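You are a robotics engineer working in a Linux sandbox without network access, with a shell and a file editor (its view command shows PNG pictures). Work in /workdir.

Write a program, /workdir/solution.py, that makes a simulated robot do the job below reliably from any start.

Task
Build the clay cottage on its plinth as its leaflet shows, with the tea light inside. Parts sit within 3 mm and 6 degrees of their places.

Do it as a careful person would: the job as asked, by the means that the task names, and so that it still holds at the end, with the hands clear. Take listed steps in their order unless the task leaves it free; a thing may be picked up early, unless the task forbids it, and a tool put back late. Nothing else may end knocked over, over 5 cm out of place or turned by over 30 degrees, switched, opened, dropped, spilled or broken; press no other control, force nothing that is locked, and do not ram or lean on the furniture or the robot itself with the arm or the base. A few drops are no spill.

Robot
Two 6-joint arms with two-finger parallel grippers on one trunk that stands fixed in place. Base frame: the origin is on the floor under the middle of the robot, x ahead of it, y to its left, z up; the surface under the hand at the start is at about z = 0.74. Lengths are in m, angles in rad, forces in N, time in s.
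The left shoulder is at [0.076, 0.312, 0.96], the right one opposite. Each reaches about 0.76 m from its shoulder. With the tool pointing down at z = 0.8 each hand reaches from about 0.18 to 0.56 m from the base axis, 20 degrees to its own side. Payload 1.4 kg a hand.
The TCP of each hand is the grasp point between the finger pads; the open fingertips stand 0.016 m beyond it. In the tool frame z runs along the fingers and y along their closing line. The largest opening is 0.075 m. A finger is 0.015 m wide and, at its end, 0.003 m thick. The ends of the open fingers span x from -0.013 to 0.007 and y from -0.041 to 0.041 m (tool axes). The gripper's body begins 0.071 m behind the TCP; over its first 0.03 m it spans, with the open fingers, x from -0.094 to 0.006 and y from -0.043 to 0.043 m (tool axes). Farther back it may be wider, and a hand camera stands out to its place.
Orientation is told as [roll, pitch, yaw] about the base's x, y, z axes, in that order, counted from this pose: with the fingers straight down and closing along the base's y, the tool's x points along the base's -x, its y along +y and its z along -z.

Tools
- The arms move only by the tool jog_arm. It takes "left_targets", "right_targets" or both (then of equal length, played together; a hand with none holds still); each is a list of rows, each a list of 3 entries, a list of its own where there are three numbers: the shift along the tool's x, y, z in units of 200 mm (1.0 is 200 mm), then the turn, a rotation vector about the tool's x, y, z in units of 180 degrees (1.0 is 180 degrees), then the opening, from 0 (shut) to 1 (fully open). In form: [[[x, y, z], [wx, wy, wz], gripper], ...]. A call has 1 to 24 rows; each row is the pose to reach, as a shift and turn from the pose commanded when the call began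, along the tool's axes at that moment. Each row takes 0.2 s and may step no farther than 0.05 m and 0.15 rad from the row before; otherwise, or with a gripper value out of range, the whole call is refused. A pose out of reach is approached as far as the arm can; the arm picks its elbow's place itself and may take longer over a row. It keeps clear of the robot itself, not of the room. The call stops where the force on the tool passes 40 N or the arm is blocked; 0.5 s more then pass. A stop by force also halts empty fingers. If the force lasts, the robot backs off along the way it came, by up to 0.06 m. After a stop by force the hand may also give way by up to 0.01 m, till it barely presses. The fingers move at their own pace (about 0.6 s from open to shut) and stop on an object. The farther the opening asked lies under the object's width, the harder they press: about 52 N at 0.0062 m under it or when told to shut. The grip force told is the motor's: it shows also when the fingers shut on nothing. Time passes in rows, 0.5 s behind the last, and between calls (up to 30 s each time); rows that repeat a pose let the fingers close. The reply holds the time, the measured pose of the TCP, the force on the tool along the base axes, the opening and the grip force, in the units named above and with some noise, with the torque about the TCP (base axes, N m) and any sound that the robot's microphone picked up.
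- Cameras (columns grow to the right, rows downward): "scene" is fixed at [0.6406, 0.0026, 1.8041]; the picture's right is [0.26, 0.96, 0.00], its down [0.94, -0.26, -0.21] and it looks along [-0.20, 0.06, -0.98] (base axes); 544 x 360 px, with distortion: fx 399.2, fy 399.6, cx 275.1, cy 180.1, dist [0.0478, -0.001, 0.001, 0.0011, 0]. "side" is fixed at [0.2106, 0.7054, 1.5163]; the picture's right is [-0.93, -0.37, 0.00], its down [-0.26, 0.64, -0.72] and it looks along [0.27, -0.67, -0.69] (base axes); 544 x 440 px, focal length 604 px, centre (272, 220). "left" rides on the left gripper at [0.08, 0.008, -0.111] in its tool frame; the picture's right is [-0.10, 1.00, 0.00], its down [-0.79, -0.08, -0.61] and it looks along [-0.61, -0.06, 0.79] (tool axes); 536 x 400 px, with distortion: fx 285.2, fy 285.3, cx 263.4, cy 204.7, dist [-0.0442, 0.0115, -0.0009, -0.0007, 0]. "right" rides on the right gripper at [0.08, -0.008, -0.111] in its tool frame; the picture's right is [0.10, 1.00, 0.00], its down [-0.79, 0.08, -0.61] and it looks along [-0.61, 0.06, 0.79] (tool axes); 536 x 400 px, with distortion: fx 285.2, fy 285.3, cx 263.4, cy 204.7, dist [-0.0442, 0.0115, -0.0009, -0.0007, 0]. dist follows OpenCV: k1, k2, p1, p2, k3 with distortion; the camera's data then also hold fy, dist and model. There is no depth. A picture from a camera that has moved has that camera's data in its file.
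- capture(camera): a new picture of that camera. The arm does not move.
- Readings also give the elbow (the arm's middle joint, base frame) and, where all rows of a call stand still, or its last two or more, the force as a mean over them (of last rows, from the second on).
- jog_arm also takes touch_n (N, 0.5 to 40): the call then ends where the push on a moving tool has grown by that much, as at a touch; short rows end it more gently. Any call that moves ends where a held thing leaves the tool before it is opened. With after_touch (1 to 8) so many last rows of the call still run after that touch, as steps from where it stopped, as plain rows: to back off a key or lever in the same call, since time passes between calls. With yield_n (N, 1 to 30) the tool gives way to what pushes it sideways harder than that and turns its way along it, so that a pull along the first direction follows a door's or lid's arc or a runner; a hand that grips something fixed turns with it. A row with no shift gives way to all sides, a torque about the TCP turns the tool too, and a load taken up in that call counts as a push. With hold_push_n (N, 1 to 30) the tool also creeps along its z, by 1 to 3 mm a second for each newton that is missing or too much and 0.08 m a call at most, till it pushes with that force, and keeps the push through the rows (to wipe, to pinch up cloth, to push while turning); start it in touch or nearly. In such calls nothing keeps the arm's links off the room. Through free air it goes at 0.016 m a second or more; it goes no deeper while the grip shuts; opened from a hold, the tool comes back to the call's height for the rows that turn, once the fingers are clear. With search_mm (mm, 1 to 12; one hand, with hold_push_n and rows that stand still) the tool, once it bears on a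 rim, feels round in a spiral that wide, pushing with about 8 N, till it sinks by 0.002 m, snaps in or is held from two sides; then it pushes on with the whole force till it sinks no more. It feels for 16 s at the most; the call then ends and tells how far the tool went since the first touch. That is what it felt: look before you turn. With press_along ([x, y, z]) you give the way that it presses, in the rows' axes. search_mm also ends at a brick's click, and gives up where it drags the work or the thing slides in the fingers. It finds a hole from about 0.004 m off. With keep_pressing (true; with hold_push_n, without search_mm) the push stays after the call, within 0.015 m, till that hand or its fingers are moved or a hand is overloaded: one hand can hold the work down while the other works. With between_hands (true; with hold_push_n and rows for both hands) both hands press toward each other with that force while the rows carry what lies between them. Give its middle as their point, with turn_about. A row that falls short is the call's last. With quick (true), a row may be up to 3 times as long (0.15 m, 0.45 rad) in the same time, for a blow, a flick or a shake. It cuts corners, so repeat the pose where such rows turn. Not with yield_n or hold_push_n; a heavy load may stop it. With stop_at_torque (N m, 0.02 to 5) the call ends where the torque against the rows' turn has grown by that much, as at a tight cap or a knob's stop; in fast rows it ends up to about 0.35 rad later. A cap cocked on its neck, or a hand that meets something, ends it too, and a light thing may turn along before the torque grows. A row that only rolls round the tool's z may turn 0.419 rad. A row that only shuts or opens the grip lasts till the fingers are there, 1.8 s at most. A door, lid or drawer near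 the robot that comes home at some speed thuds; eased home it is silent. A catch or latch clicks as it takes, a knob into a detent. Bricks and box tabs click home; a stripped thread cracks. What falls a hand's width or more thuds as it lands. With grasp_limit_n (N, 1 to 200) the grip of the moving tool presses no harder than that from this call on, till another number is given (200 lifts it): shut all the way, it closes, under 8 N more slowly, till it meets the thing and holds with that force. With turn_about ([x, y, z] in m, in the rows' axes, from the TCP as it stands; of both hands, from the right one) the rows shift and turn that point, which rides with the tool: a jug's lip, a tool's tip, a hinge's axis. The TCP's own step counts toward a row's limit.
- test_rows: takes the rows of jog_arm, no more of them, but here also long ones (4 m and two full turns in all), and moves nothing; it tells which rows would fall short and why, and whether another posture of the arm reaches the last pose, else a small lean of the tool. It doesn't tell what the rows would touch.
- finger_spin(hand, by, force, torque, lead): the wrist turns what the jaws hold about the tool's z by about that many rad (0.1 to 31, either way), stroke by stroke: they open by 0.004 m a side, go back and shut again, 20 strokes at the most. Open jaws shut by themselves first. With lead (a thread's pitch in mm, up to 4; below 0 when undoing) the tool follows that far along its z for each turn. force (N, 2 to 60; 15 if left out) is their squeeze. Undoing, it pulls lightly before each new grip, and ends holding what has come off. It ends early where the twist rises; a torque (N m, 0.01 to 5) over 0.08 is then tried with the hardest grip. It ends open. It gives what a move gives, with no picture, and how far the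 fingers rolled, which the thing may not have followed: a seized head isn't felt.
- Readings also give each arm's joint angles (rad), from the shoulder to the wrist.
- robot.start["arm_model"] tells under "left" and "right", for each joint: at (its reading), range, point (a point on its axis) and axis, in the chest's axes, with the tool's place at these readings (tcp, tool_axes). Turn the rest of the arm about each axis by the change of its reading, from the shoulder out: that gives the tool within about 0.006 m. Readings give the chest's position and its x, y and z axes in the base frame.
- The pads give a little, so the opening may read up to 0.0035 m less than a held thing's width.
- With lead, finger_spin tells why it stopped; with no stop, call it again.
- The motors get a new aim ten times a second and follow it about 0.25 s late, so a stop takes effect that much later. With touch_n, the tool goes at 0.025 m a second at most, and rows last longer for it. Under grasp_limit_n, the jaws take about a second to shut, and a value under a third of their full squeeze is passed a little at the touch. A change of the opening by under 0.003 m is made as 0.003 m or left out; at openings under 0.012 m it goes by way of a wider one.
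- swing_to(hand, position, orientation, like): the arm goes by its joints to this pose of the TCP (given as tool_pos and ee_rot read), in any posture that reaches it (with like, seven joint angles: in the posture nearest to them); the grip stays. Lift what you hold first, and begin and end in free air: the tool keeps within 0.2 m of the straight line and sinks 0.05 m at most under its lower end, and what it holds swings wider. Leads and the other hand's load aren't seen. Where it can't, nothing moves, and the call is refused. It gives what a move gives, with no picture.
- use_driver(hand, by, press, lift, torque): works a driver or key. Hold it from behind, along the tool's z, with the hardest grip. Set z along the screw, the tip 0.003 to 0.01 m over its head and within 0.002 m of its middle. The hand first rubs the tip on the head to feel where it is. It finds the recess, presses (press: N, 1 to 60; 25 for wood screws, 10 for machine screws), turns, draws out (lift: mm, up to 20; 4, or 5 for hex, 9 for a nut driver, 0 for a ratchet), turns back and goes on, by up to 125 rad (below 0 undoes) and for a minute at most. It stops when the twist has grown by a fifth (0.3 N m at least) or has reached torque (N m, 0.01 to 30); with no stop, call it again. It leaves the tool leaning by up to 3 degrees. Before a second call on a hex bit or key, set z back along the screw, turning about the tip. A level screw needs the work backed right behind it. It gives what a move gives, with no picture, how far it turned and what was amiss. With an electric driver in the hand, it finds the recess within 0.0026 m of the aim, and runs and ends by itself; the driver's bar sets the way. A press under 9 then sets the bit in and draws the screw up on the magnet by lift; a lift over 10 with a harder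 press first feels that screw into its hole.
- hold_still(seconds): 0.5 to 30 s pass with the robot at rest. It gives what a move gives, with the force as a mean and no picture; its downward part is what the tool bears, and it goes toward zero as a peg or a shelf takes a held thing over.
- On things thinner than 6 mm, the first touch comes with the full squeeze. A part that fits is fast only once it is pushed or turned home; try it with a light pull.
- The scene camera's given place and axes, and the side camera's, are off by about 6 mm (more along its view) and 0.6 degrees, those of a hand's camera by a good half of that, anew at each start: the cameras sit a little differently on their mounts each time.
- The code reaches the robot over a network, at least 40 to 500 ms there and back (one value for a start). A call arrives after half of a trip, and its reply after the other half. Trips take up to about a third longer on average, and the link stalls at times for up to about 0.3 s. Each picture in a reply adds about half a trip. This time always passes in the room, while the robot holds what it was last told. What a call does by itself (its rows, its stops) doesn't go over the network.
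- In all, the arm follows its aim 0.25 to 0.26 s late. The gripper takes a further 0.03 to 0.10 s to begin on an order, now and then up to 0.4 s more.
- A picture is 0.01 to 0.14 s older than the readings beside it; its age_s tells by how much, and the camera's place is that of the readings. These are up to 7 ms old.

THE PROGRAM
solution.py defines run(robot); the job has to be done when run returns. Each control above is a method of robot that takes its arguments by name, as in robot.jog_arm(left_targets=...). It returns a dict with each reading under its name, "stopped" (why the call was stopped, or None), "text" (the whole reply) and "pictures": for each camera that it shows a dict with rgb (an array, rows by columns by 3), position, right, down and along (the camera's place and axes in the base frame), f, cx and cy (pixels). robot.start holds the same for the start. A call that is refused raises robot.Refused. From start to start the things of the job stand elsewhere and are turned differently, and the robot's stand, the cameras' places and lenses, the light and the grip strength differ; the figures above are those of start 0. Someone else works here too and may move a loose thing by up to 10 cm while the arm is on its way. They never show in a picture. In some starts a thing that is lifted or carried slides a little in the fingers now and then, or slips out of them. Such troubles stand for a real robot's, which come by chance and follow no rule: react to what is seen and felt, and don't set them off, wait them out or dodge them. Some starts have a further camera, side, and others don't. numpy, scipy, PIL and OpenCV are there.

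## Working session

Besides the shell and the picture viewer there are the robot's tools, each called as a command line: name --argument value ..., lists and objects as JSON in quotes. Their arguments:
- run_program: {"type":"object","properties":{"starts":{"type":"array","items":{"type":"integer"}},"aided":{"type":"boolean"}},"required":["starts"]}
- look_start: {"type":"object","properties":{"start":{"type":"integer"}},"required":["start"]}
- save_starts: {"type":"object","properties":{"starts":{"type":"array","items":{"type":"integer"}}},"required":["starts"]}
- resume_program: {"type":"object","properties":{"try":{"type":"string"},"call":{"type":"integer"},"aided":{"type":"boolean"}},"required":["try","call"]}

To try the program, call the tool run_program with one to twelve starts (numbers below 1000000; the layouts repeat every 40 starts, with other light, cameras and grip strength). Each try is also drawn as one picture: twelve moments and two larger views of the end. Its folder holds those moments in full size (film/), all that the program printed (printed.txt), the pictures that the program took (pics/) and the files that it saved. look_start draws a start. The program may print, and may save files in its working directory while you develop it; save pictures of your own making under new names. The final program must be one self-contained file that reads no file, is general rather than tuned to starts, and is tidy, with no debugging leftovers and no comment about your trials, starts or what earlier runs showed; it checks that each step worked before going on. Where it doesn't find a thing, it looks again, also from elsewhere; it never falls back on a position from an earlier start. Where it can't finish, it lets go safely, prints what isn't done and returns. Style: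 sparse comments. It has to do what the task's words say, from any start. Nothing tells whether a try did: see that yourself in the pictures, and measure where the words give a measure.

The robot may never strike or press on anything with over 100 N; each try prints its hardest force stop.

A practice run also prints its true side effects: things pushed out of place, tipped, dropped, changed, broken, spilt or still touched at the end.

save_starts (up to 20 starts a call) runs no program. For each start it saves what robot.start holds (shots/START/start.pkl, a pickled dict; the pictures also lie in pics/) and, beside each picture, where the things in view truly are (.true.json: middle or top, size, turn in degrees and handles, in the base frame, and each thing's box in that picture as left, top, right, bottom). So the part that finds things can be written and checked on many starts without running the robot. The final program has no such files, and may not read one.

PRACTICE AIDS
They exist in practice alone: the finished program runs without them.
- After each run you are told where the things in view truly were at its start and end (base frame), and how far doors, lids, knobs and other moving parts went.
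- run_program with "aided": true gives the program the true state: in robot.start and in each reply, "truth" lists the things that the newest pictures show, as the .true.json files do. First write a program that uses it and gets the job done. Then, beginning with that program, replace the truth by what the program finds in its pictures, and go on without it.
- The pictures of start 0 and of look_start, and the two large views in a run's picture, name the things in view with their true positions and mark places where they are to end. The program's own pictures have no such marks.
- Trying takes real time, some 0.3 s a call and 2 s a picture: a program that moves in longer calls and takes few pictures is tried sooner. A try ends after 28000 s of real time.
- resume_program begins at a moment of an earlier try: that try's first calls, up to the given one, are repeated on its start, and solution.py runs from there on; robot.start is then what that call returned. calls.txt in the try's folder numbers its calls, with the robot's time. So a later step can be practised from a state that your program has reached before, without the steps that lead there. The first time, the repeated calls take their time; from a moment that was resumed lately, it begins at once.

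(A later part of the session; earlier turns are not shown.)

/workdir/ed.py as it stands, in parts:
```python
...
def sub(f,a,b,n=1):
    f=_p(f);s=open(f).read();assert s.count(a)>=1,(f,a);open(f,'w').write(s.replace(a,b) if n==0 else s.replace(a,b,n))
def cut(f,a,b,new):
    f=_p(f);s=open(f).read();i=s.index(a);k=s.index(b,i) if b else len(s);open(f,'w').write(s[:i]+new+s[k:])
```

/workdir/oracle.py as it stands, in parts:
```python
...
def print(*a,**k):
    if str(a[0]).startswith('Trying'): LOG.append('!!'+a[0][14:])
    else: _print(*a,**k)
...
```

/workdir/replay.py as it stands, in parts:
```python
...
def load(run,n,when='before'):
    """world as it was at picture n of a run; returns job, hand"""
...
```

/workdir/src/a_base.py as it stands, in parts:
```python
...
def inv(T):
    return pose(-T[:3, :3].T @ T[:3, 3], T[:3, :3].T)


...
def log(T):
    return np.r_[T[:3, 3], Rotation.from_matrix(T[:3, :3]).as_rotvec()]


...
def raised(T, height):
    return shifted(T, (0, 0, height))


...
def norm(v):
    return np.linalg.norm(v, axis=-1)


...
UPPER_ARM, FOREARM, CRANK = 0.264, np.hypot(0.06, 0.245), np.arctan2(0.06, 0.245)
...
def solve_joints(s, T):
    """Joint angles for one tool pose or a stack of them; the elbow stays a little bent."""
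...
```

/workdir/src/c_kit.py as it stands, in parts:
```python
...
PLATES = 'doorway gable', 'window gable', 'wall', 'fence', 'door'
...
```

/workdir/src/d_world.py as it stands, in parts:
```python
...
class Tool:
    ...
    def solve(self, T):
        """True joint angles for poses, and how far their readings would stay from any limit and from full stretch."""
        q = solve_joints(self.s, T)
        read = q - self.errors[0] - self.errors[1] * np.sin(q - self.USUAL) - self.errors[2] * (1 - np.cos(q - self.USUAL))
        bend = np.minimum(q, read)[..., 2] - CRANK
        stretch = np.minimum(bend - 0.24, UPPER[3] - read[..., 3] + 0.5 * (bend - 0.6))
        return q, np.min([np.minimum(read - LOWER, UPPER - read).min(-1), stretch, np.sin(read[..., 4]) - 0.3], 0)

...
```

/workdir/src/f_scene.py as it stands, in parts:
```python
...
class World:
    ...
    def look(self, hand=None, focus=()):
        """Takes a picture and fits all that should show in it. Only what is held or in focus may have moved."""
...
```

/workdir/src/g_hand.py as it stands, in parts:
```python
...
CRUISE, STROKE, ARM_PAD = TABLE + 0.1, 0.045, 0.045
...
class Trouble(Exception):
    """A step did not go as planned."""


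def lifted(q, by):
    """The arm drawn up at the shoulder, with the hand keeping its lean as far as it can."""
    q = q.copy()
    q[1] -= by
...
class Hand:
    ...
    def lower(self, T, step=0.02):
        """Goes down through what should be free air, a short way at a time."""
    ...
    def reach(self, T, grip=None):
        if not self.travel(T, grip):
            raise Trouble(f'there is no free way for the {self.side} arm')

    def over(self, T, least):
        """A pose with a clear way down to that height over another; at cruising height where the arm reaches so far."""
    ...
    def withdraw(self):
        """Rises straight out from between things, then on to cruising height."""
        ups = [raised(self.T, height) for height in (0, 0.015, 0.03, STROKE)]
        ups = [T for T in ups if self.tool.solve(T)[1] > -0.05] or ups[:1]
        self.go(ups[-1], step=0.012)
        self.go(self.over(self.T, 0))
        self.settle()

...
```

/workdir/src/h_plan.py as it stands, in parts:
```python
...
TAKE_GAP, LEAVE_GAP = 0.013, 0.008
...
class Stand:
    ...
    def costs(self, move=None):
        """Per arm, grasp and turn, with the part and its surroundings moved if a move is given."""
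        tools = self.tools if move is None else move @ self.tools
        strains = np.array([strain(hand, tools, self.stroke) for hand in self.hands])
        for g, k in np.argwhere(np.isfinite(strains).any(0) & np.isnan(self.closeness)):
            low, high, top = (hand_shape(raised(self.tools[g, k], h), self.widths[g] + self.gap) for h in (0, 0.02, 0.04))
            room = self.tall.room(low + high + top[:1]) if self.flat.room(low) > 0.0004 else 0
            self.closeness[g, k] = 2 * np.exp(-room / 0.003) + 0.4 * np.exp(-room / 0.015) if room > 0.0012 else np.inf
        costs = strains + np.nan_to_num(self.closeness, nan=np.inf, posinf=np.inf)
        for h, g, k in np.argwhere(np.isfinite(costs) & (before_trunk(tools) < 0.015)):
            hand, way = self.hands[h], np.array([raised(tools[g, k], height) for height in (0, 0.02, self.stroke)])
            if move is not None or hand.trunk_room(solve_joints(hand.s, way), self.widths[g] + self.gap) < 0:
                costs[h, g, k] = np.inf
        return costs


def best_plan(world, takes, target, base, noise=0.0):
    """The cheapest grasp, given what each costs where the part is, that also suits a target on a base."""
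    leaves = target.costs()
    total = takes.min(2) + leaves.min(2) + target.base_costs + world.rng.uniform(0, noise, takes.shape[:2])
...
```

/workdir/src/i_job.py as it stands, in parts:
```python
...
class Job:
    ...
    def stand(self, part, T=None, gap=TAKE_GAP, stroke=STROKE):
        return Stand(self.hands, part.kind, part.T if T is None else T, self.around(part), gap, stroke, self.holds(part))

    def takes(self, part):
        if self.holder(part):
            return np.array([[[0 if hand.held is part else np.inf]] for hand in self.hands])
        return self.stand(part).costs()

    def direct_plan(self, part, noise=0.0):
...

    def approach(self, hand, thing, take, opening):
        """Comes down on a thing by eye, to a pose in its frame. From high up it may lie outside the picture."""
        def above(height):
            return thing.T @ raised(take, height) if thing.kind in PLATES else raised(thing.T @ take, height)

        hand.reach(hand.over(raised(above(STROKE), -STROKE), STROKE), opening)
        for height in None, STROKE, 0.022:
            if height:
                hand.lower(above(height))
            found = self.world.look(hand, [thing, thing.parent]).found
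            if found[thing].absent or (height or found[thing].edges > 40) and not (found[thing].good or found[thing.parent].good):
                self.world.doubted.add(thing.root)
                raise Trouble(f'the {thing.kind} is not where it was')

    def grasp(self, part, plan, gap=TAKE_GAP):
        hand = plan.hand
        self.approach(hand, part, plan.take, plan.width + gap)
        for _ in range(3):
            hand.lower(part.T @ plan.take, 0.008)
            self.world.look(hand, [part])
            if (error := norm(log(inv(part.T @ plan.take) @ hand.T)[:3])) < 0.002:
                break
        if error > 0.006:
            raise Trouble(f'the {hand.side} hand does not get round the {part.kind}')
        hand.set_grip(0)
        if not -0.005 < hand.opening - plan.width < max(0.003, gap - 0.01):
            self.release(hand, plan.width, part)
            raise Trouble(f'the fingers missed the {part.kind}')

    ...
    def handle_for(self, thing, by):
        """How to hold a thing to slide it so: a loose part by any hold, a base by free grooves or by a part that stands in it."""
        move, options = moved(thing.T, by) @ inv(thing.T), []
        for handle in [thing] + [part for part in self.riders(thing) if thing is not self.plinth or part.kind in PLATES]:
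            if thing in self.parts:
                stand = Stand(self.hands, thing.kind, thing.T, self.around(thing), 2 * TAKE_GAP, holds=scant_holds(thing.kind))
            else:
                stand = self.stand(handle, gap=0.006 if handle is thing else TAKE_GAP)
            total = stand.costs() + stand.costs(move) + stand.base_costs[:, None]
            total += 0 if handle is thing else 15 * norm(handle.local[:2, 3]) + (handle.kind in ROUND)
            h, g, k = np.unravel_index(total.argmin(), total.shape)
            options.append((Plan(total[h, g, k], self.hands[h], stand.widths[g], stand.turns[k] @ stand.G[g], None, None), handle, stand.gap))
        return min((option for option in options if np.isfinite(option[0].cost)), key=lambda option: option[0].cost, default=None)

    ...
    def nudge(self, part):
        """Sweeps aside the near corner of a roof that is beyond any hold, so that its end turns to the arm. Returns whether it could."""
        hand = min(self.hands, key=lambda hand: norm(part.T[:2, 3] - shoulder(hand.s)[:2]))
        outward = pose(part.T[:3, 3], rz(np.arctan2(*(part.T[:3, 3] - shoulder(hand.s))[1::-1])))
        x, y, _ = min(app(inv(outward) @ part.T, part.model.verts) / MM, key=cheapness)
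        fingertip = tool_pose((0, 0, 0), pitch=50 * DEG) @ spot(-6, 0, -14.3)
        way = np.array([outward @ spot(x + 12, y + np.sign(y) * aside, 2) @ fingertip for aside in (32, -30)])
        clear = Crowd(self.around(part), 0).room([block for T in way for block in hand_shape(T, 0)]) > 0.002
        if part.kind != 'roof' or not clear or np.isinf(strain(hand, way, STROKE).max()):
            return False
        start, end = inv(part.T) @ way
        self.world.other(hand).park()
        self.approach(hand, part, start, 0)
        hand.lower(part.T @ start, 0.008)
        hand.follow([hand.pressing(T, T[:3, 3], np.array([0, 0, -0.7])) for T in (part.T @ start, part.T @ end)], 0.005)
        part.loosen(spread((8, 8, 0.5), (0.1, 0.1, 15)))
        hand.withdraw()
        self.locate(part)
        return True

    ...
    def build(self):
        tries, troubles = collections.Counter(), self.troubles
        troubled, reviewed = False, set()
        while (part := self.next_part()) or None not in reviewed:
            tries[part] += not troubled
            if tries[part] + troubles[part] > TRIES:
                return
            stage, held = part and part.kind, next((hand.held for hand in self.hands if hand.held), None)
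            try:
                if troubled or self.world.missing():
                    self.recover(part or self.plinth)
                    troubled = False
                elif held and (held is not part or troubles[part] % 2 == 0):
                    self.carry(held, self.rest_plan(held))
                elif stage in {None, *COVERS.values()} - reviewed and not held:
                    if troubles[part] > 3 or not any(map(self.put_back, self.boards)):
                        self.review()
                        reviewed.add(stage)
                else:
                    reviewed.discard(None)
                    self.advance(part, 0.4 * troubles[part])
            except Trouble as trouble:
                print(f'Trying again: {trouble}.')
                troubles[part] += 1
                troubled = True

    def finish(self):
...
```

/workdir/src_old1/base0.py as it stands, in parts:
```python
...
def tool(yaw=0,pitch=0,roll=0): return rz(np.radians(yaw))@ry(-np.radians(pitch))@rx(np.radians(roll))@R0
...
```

View /tmp/a.png

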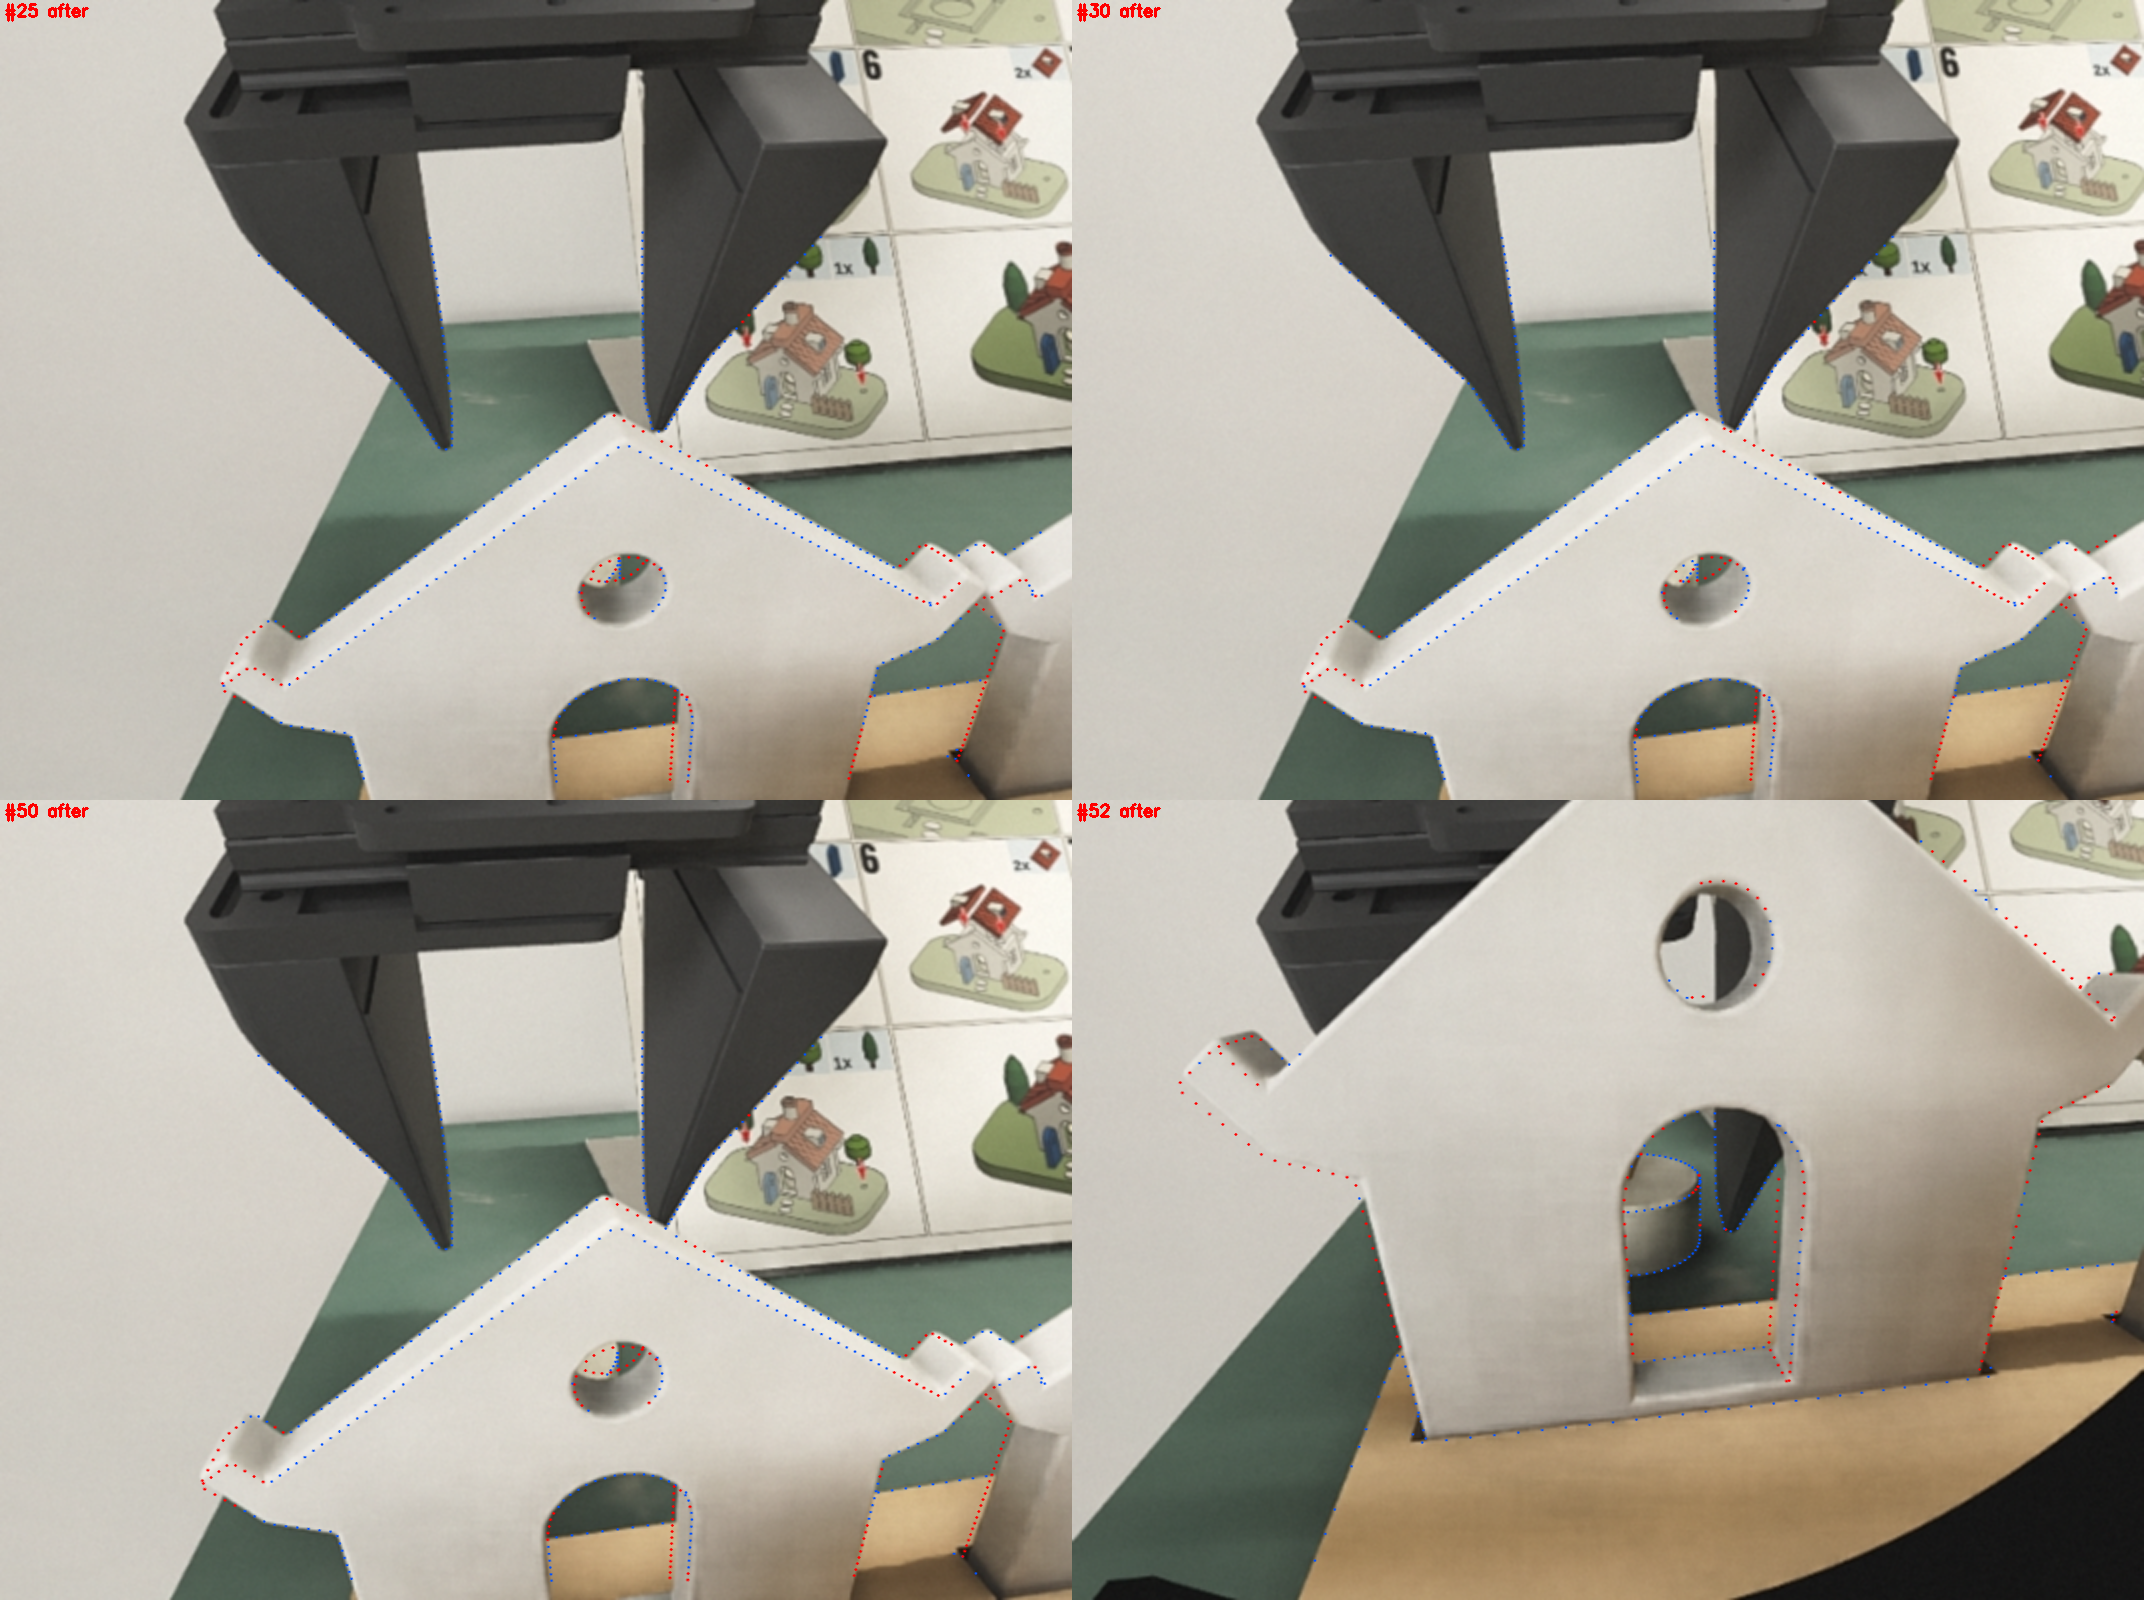

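```bash
cd /workdir && python3 - <<'E'
from ed import *
sub('g_hand','''    """A step did not go as planned."""
''','''    """A step did not go as planned."""


class TooFar(Trouble):
    """A close look has put a grasp out of reach; nothing needs to be found anew."""
''')
sub('h_plan','''                costs[h, g, k] = np.inf
        return costs
''','''                costs[h, g, k] = np.inf
        return costs

    def doubts(self):
        """A cost for the grasps that would be out of reach if the part lay a centimetre farther off than it looks."""
        return np.array([2.5 * (solve_joints(hand.s, self.tools)[..., 2] < CRANK + 0.53) for hand in self.hands])
''')
sub('i_job','''        return self.stand(part).costs()
''','''        stand = self.stand(part)
        return stand.costs() + stand.doubts() * (part.parent is None)
''')
sub('i_job','''            total = stand.costs() + stand.costs(move) + stand.base_costs[:, None]
''','''            total = stand.costs() + stand.costs(move) + stand.base_costs[:, None] + stand.doubts() * (thing in self.parts)
''')
cut('i_job','''    def approach(self''','''        if error > 0.006:''','''    def check_reach(self, hand, thing, take):
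        if hand.tool.solve(thing.T @ take)[1] < 0.04:
            hand.withdraw()
            raise TooFar(f'the {thing.kind} is harder to reach than it looked')

    def approach(self, hand, thing, take, opening):
        """Comes down on a thing by eye, to a pose in its frame. On part of the way it may be out of sight."""
        def above(height):
            return thing.T @ raised(take, height) if thing.kind in PLATES else raised(thing.T @ take, height)

        hand.reach(hand.over(raised(above(STROKE), -STROKE), STROKE), opening)
        seen = False
        for height in None, STROKE, 0.022:
            if height:
                hand.lower(above(height))
            found = self.world.look(hand, [thing, thing.parent]).found
            match = found[thing]
            seen = match.good or found[thing.parent].good or seen and (match.edges < 40 or match.fit > 0.45)
            hidden = match.edges <= 40 and (not height or self.troubles[thing] > 1)
            if match.absent or not (seen or hidden):
                self.world.doubted.add(thing.root)
                raise Trouble(f'the {thing.kind} is not where it was')

    def grasp(self, part, plan, gap=TAKE_GAP):
        hand = plan.hand
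        self.approach(hand, part, plan.take, plan.width + gap)
        for _ in range(3):
            self.check_reach(hand, part, plan.take)
            hand.lower(part.T @ plan.take, 0.008)
            self.world.look(hand, [part])
            if (error := norm(log(inv(part.T @ plan.take) @ hand.T)[:3])) < 0.002:
                break
''')
sub('i_job','''        self.approach(hand, part, start, 0)
''','''        self.approach(hand, part, start, 0)
        self.check_reach(hand, part, start)
''')
sub('i_job','''                troubles[part] += 1
                troubled = True
''','''                troubles[part] += 1
                troubled = not isinstance(trouble, TooFar)
''')
E
grep -n "if error > 0.006" -B6 -A3 src/i_job.py; cat ed.py; sed -n '/GRASP ridge/,$p' runs/040_start368/log.txt | grep -v "LOCATE\|SHUT\|OPEN" | cut -c1-250 | head -100
```

```text
290-        for _ in range(3):
291-            self.check_reach(hand, part, plan.take)
292-            hand.lower(part.T @ plan.take, 0.008)
293-            self.world.look(hand, [part])
294-            if (error := norm(log(inv(part.T @ plan.take) @ hand.T)[:3])) < 0.002:
295-                break
296:        if error > 0.006:
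297-            raise Trouble(f'the {hand.side} hand does not get round the {part.kind}')
298-        hand.set_grip(0)
299-        if not -0.005 < hand.opening - plan.width < max(0.003, gap - 0.01):
import os
def _p(f): return f if os.path.exists(f) else '/workdir/src/%s.py'%f
def sub(f,a,b,n=1):
    f=_p(f);s=open(f).read();assert s.count(a)>=1,(f,a);open(f,'w').write(s.replace(a,b) if n==0 else s.replace(a,b,n))
def cut(f,a,b,new):
    f=_p(f);s=open(f).read();i=s.index(a);k=s.index(b,i) if b else len(s);open(f,'w').write(s[:i]+new+s[k:])
 993 GRASP ridge left cost 1.4 pitch 14 [ 392. -112.  746.] take [-0. -2. 25.]
1014   #202 L to[-22.0 -0.7 -85.3 5.1 -6.2 -0.8] lag[ 0.2 -0.7  3.1] PL:232/0.87/1.00 PB:116/0.98/1.00 rid:240/0.98/1.00
1018   #203 L to[-9.8 -1.0 -42.2 -0.1 -0.1 -0.1] lag[-1.1 -2.1  2.4] PL:237/0.85/1.00 PB:185/0.82/1.00 rid:196/0.98/1.00
1020   #204 L to[-5.1 -1.6 -21.5 -0.0 -0.2 -0.1] lag[-0.1 -3.2  5.7] PL:219/0.88/1.00 PB:169/0.82/1.00 rid:192/1.00/1.00
1022   #205 L to[0.7 -0.2 -1.0 -0.1 0.0 0.2] lag[-0.6 -2.8  5.3] PL:202/0.92/1.00 PB:152/0.76/0.99 rid:195/0.93/1.00
1024   gripped 20.9 of 22.0
1026 TEXT stopped in row 5 (left hand): the held thing left the tool; the commanded pose is now the measured one ["left joints allow a turn about the tool's z of: [0.175, -1.222]", 'stopped in row 5 (left hand): the held thing left the tool; the comm
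1026 TROUBLE in advance the ridge slipped out of the fingers
1046   #206 L   PL:304/0.85/0.99
1046   found plinth [472.  81. 753.] -94
1055   #207 S   PL:408/0.96/0.99
1063   #208 R   PL:326/0.88/1.00 rid:196/0.84/0.98 MOVED rid[-3.5 3.3 -3.7 0.0 -0.0 -0.3]
1063   found ridge [ 391. -113.  752.] 83
1085 GRASP ridge left cost 1.3 pitch 15 [ 391. -113.  752.] take [ 0.  2. 25.]
1095   #209 L to[-21.0 -0.7 -82.7 5.2 -6.6 -1.1] lag[0.5 0.9 2.2] PL:231/0.84/1.00 rid:186/0.89/0.99 MOVED rid[-0.2 -1.2 -2.4 0.4 0.2 -0.0]
1098   #210 L to[-11.8 1.4 -41.2 -0.1 -0.0 -0.1] lag[ 0.3 -1.7  0.5] PL:238/0.82/1.00 rid:199/0.97/1.00
1100   #211 L to[-5.9 0.4 -19.2 -0.3 0.0 -0.2] lag[ 1.8 -1.3  3.5] PL:221/0.86/1.00 rid:194/0.94/1.00
1102   #212 L to[1.1 0.4 -0.9 -0.2 -0.1 0.1] lag[ 1.1 -1.   5.4] PL:205/0.92/1.00 rid:195/0.94/1.00
1104   gripped 21.1 of 22.0
1108   #213 L  lag[-1.4  0.4 -3.9] PL:237/0.93/1.00 rid:124/0.89/0.99
1108 PLACE ridge in hand [0.1 -0.6 -3.1 0.4 -0.5 -0.1] pitch 14
1112   #214 R at[1.0 2.9 56.3 0.3 -0.2 -0.2] 
1112   #215 L at[0.4 3.0 56.7 0.2 -0.3 -0.1] lag[-1.1 -1.7 -2. ] PL:165/0.91/0.98 rid:94/0.86/0.99
1122   #216 R at[0.5 3.3 57.2 0.4 -0.4 -0.1]  PL:286/0.86/1.00 rid:116/0.84/0.96
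1125   #217 R at[-0.3 0.2 16.3 0.5 -0.4 0.1]  PL:286/0.87/1.00 rid:191/0.87/1.00
1125   #218 L at[-1.2 0.3 16.3 0.5 -0.4 0.2]  PL:210/0.82/0.98 rid:76/0.83/0.99
1125 INSERT ridge 12
1128   #219 R at[-0.6 0.0 9.4 0.1 0.0 0.2]  PL:283/0.86/1.00 rid:187/0.58/0.97
1128   #220 L at[-1.4 0.4 9.7 0.1 0.1 0.2]  PL:224/0.84/0.97 rid:77/0.84/1.00
1134   #221 R at[0.1 0.4 -0.7 -0.2 0.1 -0.0]  PL:280/0.89/0.99 rid:171/0.81/1.00
1134   #222 L at[-0.2 0.2 -0.4 -0.3 -0.0 0.0]  PL:231/0.83/0.97 r2:192/0.52/0.89 rid:65/0.86/1.00
1134   FEEL rid 0/1/0 (-1.4 0.4 9.7 t0.1 l-0.1) (-0.6 1.1 3.4 t0.1 l-0.1) (0.4 0.8 -1.1 t0.0 l-0.1) seen (-0.2 0.2 -0.4 t-0.0 l0.3) pl 0.0
1134 IN rid 12 1
1140   #223 R at[-0.2 0.2 -0.5 -0.3 -0.0 0.1]  PL:285/0.89/1.00 rid:237/0.95/1.00
1140   #224 L at[-0.3 0.1 -0.5 -0.3 -0.0 0.2]  PL:143/0.90/0.98 rid:72/0.93/1.00
1140 DONE ridge [-0.3 0.1 -0.5 -0.3 -0.0 0.2] True
1140 REVIEW
1148   #225 L at[-0.4 0.3 -0.2 -0.3 0.3 0.1]  PL:179/0.95/1.00 rid:225/0.98/1.00
1151   #226 R at[-0.4 0.1 -0.2 -0.2 -0.1 0.1]  PL:187/0.94/1.00 rid:236/0.95/1.00
1164   #227 R at[-0.5 0.0 -0.2 -0.2 -0.1 0.2]  PL:281/0.75/0.99 rid:240/0.93/1.00
1180   #228 L at[-0.5 0.0 -0.3 -0.2 0.0 0.1]  PL:160/0.90/0.99 rid:238/0.94/1.00
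1180   final tea light [0.7 -0.0 0.8 0.6 0.1 0.0]
1180   final doorway gable [0.4 0.0 -0.4 -0.4 0.0 0.1]
1180   final window gable [0.0 -0.1 -0.0 -1.1 -0.1 0.2]
1180   final wall 1 [-0.7 -0.1 -0.7 -0.3 0.2 -0.0]
1180   final wall 2 [0.4 -0.1 -0.8 -0.5 -0.0 0.2]
1180   final fence [-0.1 0.5 -0.5 0.2 0.1 0.6]
1180   final door [0.1 0.3 -0.9 0.1 -0.6 -0.3]
1180   final roof 1 [0.4 -0.2 -0.2 0.1 0.7 -0.3]
1180   final roof 2 [-0.2 2.6 -0.4 -0.0 0.4 0.1]
1180   final ridge [-0.5 0.0 -0.3 -0.2 0.0 0.1]
1180   final chimney [245.8 -80.3 -92.1 0.2 0.0 -2.6]
1180   final poplar [370.6 -104.7 -1.6 -0.1 -0.0 -2.6]
1180   final round tree [255.5 -99.6 -1.4 -0.0 -0.0 -2.6]
1194   #229 R at[-0.1 2.5 -0.4 -0.0 0.4 0.0]  PL:47/0.98/1.00 r2:236/0.77/0.96
1194   found roof 2 [486.  56. 814.] -95
1194 STRAIGHTEN roof 2 [-0.1 2.5 -0.4 -0.0 0.4 0.0]
1194 GRASP roof 2 right cost 1.4 pitch 35 [486.  56. 814.] take [ 2.  0. 26.]
1199   #230 R at[-0.1 2.5 -0.5 0.0 0.5 0.0] lag[ 0.3 -1.6  3.1] PL:137/0.89/0.99 r2:278/0.92/0.96
1200   #231 R at[-0.1 2.5 -0.6 0.0 0.6 0.0] lag[ 1.1 -2.7  2.7] PL:134/0.91/0.99 r2:278/0.91/0.95
1202   #232 R at[-0.2 2.5 -0.6 0.0 0.8 0.0] lag[ 2.1 -0.9  4.9] PL:158/0.93/1.00 r2:278/0.93/0.95
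1204   #233 R at[-0.2 2.5 -0.7 0.0 0.9 0.0] lag[ 1.7 -0.2  3.8] PL:184/0.93/1.00 r2:272/0.93/0.91
1206   gripped 19.1 of 20.0
1219   #234 R at[-0.1 1.9 -1.2 -0.2 -0.2 -0.4]  PL:242/0.87/1.00 r2:313/0.85/0.96 MOVED r2[-0.1 1.9 -1.2 -0.2 -0.2 -0.4]
1219   found roof 2 [486.  56. 813.] -95
1219   straightened True [-0.1 1.9 -1.2 -0.2 -0.2 -0.4]
1240 GRASP chimney left cost 0.9 pitch 30 [ 386. -160.  748.] take [-4.  0. 31.]
1250   #235 L to[-41.4 0.4 -71.0 -0.6 -0.1 0.4] lag[1.3 1.2 3.5] PB:120/0.98/1.00 chi:133/0.94/0.96
1254   #236 L to[-20.7 -2.5 -36.7 0.5 0.4 -0.1] lag[ 0.9 -0.4  3.4] PB:186/0.86/0.99 chi:132/0.93/0.98
1255   #237 L to[-12.5 -0.2 -19.8 -0.1 0.1 -0.1] lag[-0.1 -2.9  6.1] PB:184/0.86/1.00 chi:135/0.93/0.98
1257   #238 L to[2.6 -1.9 1.5 -0.0 0.4 -0.2] lag[-1.4 -1.7  3.5] PB:199/0.93/1.00 chi:130/0.89/0.99
1258   #239 L to[0.0 0.0 0.5 -0.3 0.1 -0.0] lag[-1.6 -1.6  2.2] PB:196/0.96/1.00 chi:130/0.94/0.97
1260   gripped 17.6 of 18.5
1264   #240 L  lag[-0.1 -2.3 -3.9] chi:82/0.78/0.93 MOVED chi[1.5 0.1 1.3 -0.1 -1.4 -0.0]
1264 PLACE chimney in hand [1.4 0.1 3.8 -0.1 -1.4 -0.0] pitch 29
1269   #241 R at[-0.4 -0.3 43.0 -0.1 -0.0 -0.2] 
1269   #242 L at[-0.3 -1.1 43.6 -0.1 -0.1 -0.3] lag[-0.4 -1.9 -2.7] PL:92/0.97/1.00 chi:79/0.51/0.94
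1283   #243 R at[-0.3 -1.0 43.6 -0.2 -0.1 -0.3]  PL:317/0.91/0.99 chi:21/0.46/1.00
1287   #244 R at[-0.8 -0.5 21.4 -0.3 -0.4 0.0]  PL:322/0.90/0.99 chi:22/0.89/0.97
1287   #245 L at[0.3 -0.5 21.7 -0.2 -1.0 0.2]  PL:107/0.92/1.00 chi:78/0.59/0.94
1287 INSERT chimney 11
1290   #246 R at[0.9 -0.3 9.2 -0.1 -0.4 0.1]  PL:323/0.89/0.99 chi:24/0.37/0.90
1290   #247 L at[0.1 -0.9 9.3 -0.0 -0.5 0.1]  PL:115/0.84/0.96 chi:78/0.65/0.94
1297   #248 R at[-0.5 -0.0 -0.4 0.2 -0.2 0.1]  PL:324/0.90/0.98 chi:14/0.82/1.00
1297   #249 L at[-0.7 -1.0 -0.5 0.2 -0.4 0.2]  PL:128/0.84/0.98 chi:73/0.58/0.94
1297   FEEL chi 0/1/0 (0.3 -0.5 9.8 t-0.2 l-0.0) (0.3 -0.4 1.8 t-0.1 l-0.1) (-0.9 -0.1 -1.0 t0.2 l-0.1) seen (0.8 -0.3 0.2 t-0.2 l-0.1) pl 0.1
1297 IN chi 11 1
1300   #250 R at[0.2 -0.3 -0.8 0.1 -0.4 0.2]  PL:323/0.91/0.99 chi:16/0.70/0.98
1300   #251 L at[-0.2 -1.2 -0.4 0.1 -0.5 0.2]  PL:129/0.85/0.96 chi:72/0.56/0.94
1306   #252 R at[-1.3 -0.8 -0.7 0.2 -0.1 0.2]  PL:327/0.92/0.99 chi:122/0.69/0.99
1306   #253 L at[-1.2 -0.8 -0.7 0.1 -0.1 0.2]  PL:104/0.95/1.00 chi:118/0.83/0.95
1306 DONE chimney [-1.2 -0.8 -0.7 0.1 -0.1 0.2] True
1323   #254 R at[0.3 2.8 -0.9 0.0 0.0 -0.1]  PL:209/0.90/0.99 r2:285/0.86/0.96
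1323   found roof 2 [486.  56. 813.] -95
1323 STRAIGHTEN roof 2 [0.3 2.8 -0.9 0.0 0.0 -0.1]
1323 GRASP roof 2 right cost 1.6 pitch 35 [486.  56. 813.] take [ 2.  0. 26.]
1327   #255 R at[0.2 2.7 -0.9 0.0 0.1 -0.1] lag[ 1.3 -0.2  1. ] PL:146/0.90/1.00 r2:280/0.92/0.96
1328   #256 R at[0.2 2.6 -0.8 0.0 0.2 -0.0] lag[ 0.7 -2.1 -5. ] PL:142/0.92/1.00 r2:278/0.92/0.96
1330   #257 R at[0.1 2.6 -0.8 0.1 0.3 -0.0] lag[ 2.9 -0.4  5.2] PL:154/0.91/1.00 r2:278/0.91/0.96
1332   #258 R at[0.0 2.5 -0.8 0.1 0.4 -0.0] lag[2.5 0.2 5.1] PL:180/0.92/1.00 r2:275/0.92/0.91
```

```bash
cd /workdir && grep -n "roof 2\|r2\[" runs/040_start368/log.txt | cut -c1-200 | grep -v LOCATE | sed -n '3,60p' | grep -v "GRASP\|found"; sed -n '/IN r2/,/GRASP ridge/p' runs/040_start368/log.txt | cut -c1-200; grep -n "'roof'" src/c_kit.py; grep -n "def roof" -A14 src/c_kit.py; grep -n "def gable" -A16 src/c_kit.py; cat chk.py
```

```text
4:  60   #8 R   PL:1040/0.91/1.00 MOVED PL[-6.2 6.4 -0.2 -0.0 -0.0 0.6] MOVED SB[-6.3 4.0 -0.5 0.0 0.0 0.7] MOVED PB[-5.9 8.5 -0.1 -0.0 0.0 0.3] MOVED tea[6.1 3.7 -0.0 -0.0 -0.0 -0.0] MOVED r1[0.7 -9.
6:  76   #10 R   PL:822/0.95/1.00 MOVED PL[-2.5 1.6 -0.0 -0.0 0.0 0.2] MOVED SB[-2.5 1.2 0.1 0.0 -0.0 0.2] MOVED PB[-2.4 2.4 0.1 0.0 0.0 0.1] MOVED tea[1.5 1.8 0.0 0.0 -0.0 0.0] MOVED r1[0.9 -2.5 0.0 
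17: 112   #14 L   PL:842/0.91/0.99 r1:321/0.98/0.92 MOVED PL[-1.0 -2.3 0.0 -0.0 -0.0 0.3] MOVED SB[-1.3 -3.2 -0.1 -0.0 -0.0 0.2] MOVED tea[-2.8 0.4 0.1 -0.0 0.0 -0.0] MOVED r1[1.3 1.8 0.2 0.1 0.1 0.3]
20: 121   #15 R   r2:327/0.94/0.95 MOVED r2[1.0 1.3 -0.1 -0.0 0.2 -0.1]
245: 713   final roof 2 [-157.9 -172.7 -197.8 -23.5 -28.9 71.3]
297: 874 PLACE roof 2 in hand [3.6 0.1 -2.6 0.3 -1.0 0.3] pitch 57
302: 886 INSERT roof 2 5
320: 920   #196 L at[-0.9 0.1 0.5 0.1 0.8 -0.1]  PL:495/0.93/1.00 r2:278/0.79/0.90 MOVED r2[2.4 -0.1 0.2 -0.2 0.4 -0.9]
321: 920   #197 R at[-0.4 1.4 -0.2 0.2 1.0 -0.0] lag[2.6 0.6 1.7] r2:173/0.87/0.95 MOVED r2[0.5 1.3 -0.7 0.1 0.2 0.0]
322: 920 DONE roof 2 [-0.4 1.4 -0.2 0.2 1.0 -0.0] True
336: 993   final roof 2 [-0.3 1.7 -0.1 0.4 1.2 -0.0]
395:1180   final roof 2 [-0.2 2.6 -0.4 -0.0 0.4 0.1]
403:1194 STRAIGHTEN roof 2 [-0.1 2.5 -0.4 -0.0 0.4 0.0]
413:1219   #234 R at[-0.1 1.9 -1.2 -0.2 -0.2 -0.4]  PL:242/0.87/1.00 r2:313/0.85/0.96 MOVED r2[-0.1 1.9 -1.2 -0.2 -0.2 -0.4]
447:1323 STRAIGHTEN roof 2 [0.3 2.8 -0.9 0.0 0.0 -0.1]
457:1343   #259 R at[0.5 3.2 -0.8 0.4 -0.3 0.3]  PL:183/0.94/1.00 r2:320/0.84/0.95 MOVED r2[0.5 3.2 -0.8 0.4 -0.3 0.3]
463:1343 STRAIGHTEN roof 2 [0.5 3.2 -0.8 0.4 -0.4 0.4]
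475:1367   #267 R at[0.5 3.0 -0.6 0.3 0.4 -0.0]  PL:157/0.94/1.00 r2:315/0.83/0.95 MOVED r2[0.5 3.0 -0.6 0.3 0.4 -0.0]
481:1367 STRAIGHTEN roof 2 [0.5 3.0 -0.7 0.3 0.6 0.0]
491:1392   #273 R at[0.1 1.6 -0.9 -0.2 0.2 -0.2]  PL:223/0.89/1.00 r2:323/0.85/0.95 MOVED r2[0.1 1.6 -0.9 -0.2 0.2 -0.2]
576:1650   final roof 2 [-0.1 1.2 -0.8 -0.2 -0.8 -0.1]
 913 IN r2 5 3
 917   OPEN r2 [-1.   1.6 -0.1] [-1.5  1.4  0.8]
 920   #196 L at[-0.9 0.1 0.5 0.1 0.8 -0.1]  PL:495/0.93/1.00 r2:278/0.79/0.90 MOVED r2[2.4 -0.1 0.2 -0.2 0.4 -0.9]
 920   #197 R at[-0.4 1.4 -0.2 0.2 1.0 -0.0] lag[2.6 0.6 1.7] r2:173/0.87/0.95 MOVED r2[0.5 1.3 -0.7 0.1 0.2 0.0]
 920 DONE roof 2 [-0.4 1.4 -0.2 0.2 1.0 -0.0] True
 920 REVIEW
 944   #198 L at[-0.2 1.3 -0.1 0.4 1.5 0.0]  PL:259/0.90/1.00 r2:118/0.92/0.97
 962   #199 R at[-0.5 1.6 -0.2 0.5 1.2 -0.0]  PL:285/0.86/1.00 r2:304/0.86/0.95
 982   #200 L at[-0.4 1.7 -0.1 0.4 1.2 -0.1]  PL:392/0.77/1.00 r2:302/0.82/0.91
 993   #201 L at[-0.3 1.7 -0.1 0.4 1.2 -0.0]  PL:384/0.86/0.99 r2:322/0.85/0.88
 993   final tea light [0.6 -0.1 0.8 0.6 0.1 0.0]
 993   final doorway gable [0.3 -0.2 -0.4 -1.0 0.3 0.0]
 993   final window gable [-0.0 -0.1 0.0 -0.4 -0.1 -0.0]
 993   final wall 1 [-0.8 0.0 -0.5 -0.2 0.1 -0.0]
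 993   final wall 2 [0.3 0.0 -0.7 -0.8 0.0 0.2]
 993   final fence [-0.2 0.1 -0.7 -0.3 -0.2 0.5]
 993   final door [0.1 0.1 -0.7 -0.3 -0.7 -1.0]
 993   final roof 1 [0.2 0.3 0.2 -0.0 1.3 -0.2]
 993   final roof 2 [-0.3 1.7 -0.1 0.4 1.2 -0.0]
 993   final ridge [198.4 -78.3 -79.7 -0.1 -0.2 -2.9]
 993   final chimney [245.5 -80.5 -91.8 0.3 -0.4 -2.7]
 993   final poplar [370.2 -104.9 -1.8 -0.0 -0.1 -2.7]
 993   final round tree [255.2 -99.7 -1.3 0.5 -0.3 -2.7]
 993 GRASP ridge left cost 1.4 pitch 14 [ 392. -112.  746.] take [-0. -2. 25.]
100:    'roof': roof(),
124:    'roof': [spot(0, 12, 0, yaw) @ SLOPE for yaw in (0, 180)],
67:def roof():
68-    model = Model().prism(box(-24.2, 24.2, -44, 44), 1, 8.2, TILE).prism(box(-17, 13, -26, 26), 0, 1, TILE)
69-    return model.plate([(-15.1, 8.2), (11.8, 8.2), (3.8, 22.4)], 20, WHITE).done()
70-
71-
72-def ridge():
73-    model = Model().prism(rounded(11, 44, 2.5, 2), 9, 21.2, TILE, pockets=[(circle(0, 0, 3.3, 14), 8)])
74-    return model.prism(box(-2.9, 2.9, -26.4, 26.4), 0, 9, TILE).done()
75-
76-
77-def on_peg(radius, length, mat):
78-    return Model().lathe([(radius - 1, 0), (radius, 1.2), (radius, length)], mat, 12)
79-
80-
81-GRIPPER = gripper()
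57:def gable(holes):
58-    outline = mirrored([(38, 0), (38, 45), (46, 48), (52.4, 56), (47.6, 59.3), (44.3, 55), (0, 86)])
59-    return Model().plate(outline, 8, WHITE, holes).done()
60-
61-
62-def fence():
63-    top = [(x + dx, z) for x in (22, 11, 0, -11, -22) for dx, z in [(4, 24.7), (4, 30), (0, 34), (-4, 30), (-4, 24.7)]]
64-    return Model().plate([(-26, 0), (26, 0)] + top, 7, BROWN, [slot(x, 16, 3, 9) for x in (-16.5, -5.5, 5.5, 16.5)]).done()
65-
66-
67-def roof():
68-    model = Model().prism(box(-24.2, 24.2, -44, 44), 1, 8.2, TILE).prism(box(-17, 13, -26, 26), 0, 1, TILE)
69-    return model.plate([(-15.1, 8.2), (11.8, 8.2), (3.8, 22.4)], 20, WHITE).done()
70-
71-
72-def ridge():
73-    model = Model().prism(rounded(11, 44, 2.5, 2), 9, 21.2, TILE, pockets=[(circle(0, 0, 3.3, 14), 8)])
# chk.py RUNS : true end errors (aided logs)
exec(open('/workdir/errs.py').read().split("if __name__")[0])
for d in sorted(sum([glob.glob('/workdir/runs/'+a+'*') for a in sys.argv[1:]],[])):
    S=pickle.load(open(d+'/log.pkl','rb'));last={}
    for e in S[-8:]:
        names={x['name'] for x in e['truth'] or []}
        for n in names:
            l=[x for x in e['truth'] if x['name']==n]
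            if len(l)>=len(last.get(n,[])): last[n]=l
    pl=last['cottage plinth'][0];out=[]
    for kind in PLACES:
        V=MODELS[kind].verts;m=(V.min(0)+V.max(0))/2
        for t in last.get(TN.get(kind,kind),[]):
            c=rz(pl['yaw']*DEG).T@(np.array(t['centre'])-pl['centre'])+(0,0,-0.007)
            def mid(P): W=app(P,V);return (W.min(0)+W.max(0))/2
            g=min((c-app(P,m) for P in PLACES[kind]),key=norm)*1e3
            out.append('%s %.1f/%d'%(kind[:3],norm(g) if kind!='roof' else g[1],t['tilt']))
    print(d[-11:],' '.join(out))
```

```bash
cd /workdir && for r in 360 365 382 364; do echo $r; grep "final" runs/040_start$r/log.txt | tail -13 | cut -c13-70 | grep -v "wall\|door \|fence\|tree\|poplar\|tea"; done; python3 - <<'E'
import pickle
S=pickle.load(open('runs/040_start360/log.pkl','rb'))
for e in S[-3:]:
    print([(x['name'],x['centre'],x['yaw']) for x in e['truth'] if x['name'] in('cottage plinth','chimney','doorway gable')])
E
```

```text
360
 doorway gable [0.0 -0.1 -0.2 2.4 0.3 0.1]
 window gable [0.0 0.1 -0.2 -0.5 0.1 0.1]
 roof 1 [0.6 2.6 0.0 0.0 0.7 0.2]
 roof 2 [-0.1 0.7 -0.3 -0.0 1.0 -0.0]
 ridge [-0.1 -1.7 -0.2 -0.2 -0.0 -0.2]
 chimney [1.7 -0.0 -0.4 0.1 -0.4 -0.7]
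365
 doorway gable [-0.1 0.1 -0.1 0.3 0.0 -0.2]
 window gable [-0.4 -0.2 -0.2 -0.5 0.1 0.1]
 roof 1 [0.4 -0.8 -0.1 -0.1 0.8 0.1]
 roof 2 [-0.1 0.7 -0.6 -0.2 -0.4 0.1]
 ridge [0.3 -1.8 -0.2 0.1 0.2 0.1]
 chimney [1.8 0.9 -0.5 -0.2 0.1 0.2]
382
 doorway gable [-0.0 -0.3 -0.3 -0.3 -0.1 0.3]
 window gable [0.4 -0.2 -0.2 -0.5 -0.1 -0.0]
 roof 1 [0.4 -0.4 -0.1 0.1 0.2 0.1]
 roof 2 [0.1 -1.0 -0.3 -0.1 -0.3 0.1]
 ridge [1.0 1.4 -0.2 0.1 0.2 0.0]
 chimney [-1.1 1.6 -0.4 0.3 0.5 0.0]
364
 doorway gable [-0.0 0.1 -0.0 -0.3 0.0 -0.2]
 window gable [-0.1 0.1 -0.5 0.2 -0.0 0.1]
 roof 1 [-0.0 -1.1 -0.2 -0.2 1.1 -0.0]
 roof 2 [0.2 -0.6 -0.1 0.5 0.1 0.2]
 ridge [0.7 0.5 -0.2 -0.2 0.1 0.1]
 chimney [-0.3 1.4 -0.4 0.2 0.3 -0.2]
[('cottage plinth', [0.408, 0.015, 0.747], -46.0), ('doorway gable', [0.393, -0.002, 0.789], -46.0), ('chimney', [0.417, 0.021, 0.855], -125.0)]
[('cottage plinth', [0.408, 0.015, 0.747], -46.0), ('doorway gable', [0.393, -0.002, 0.789], -46.0), ('chimney', [0.417, 0.021, 0.855], -125.0)]
[('cottage plinth', [0.408, 0.015, 0.747], -46.0), ('doorway gable', [0.393, -0.002, 0.789], -46.0), ('chimney', [0.417, 0.021, 0.855], -125.0)]
```

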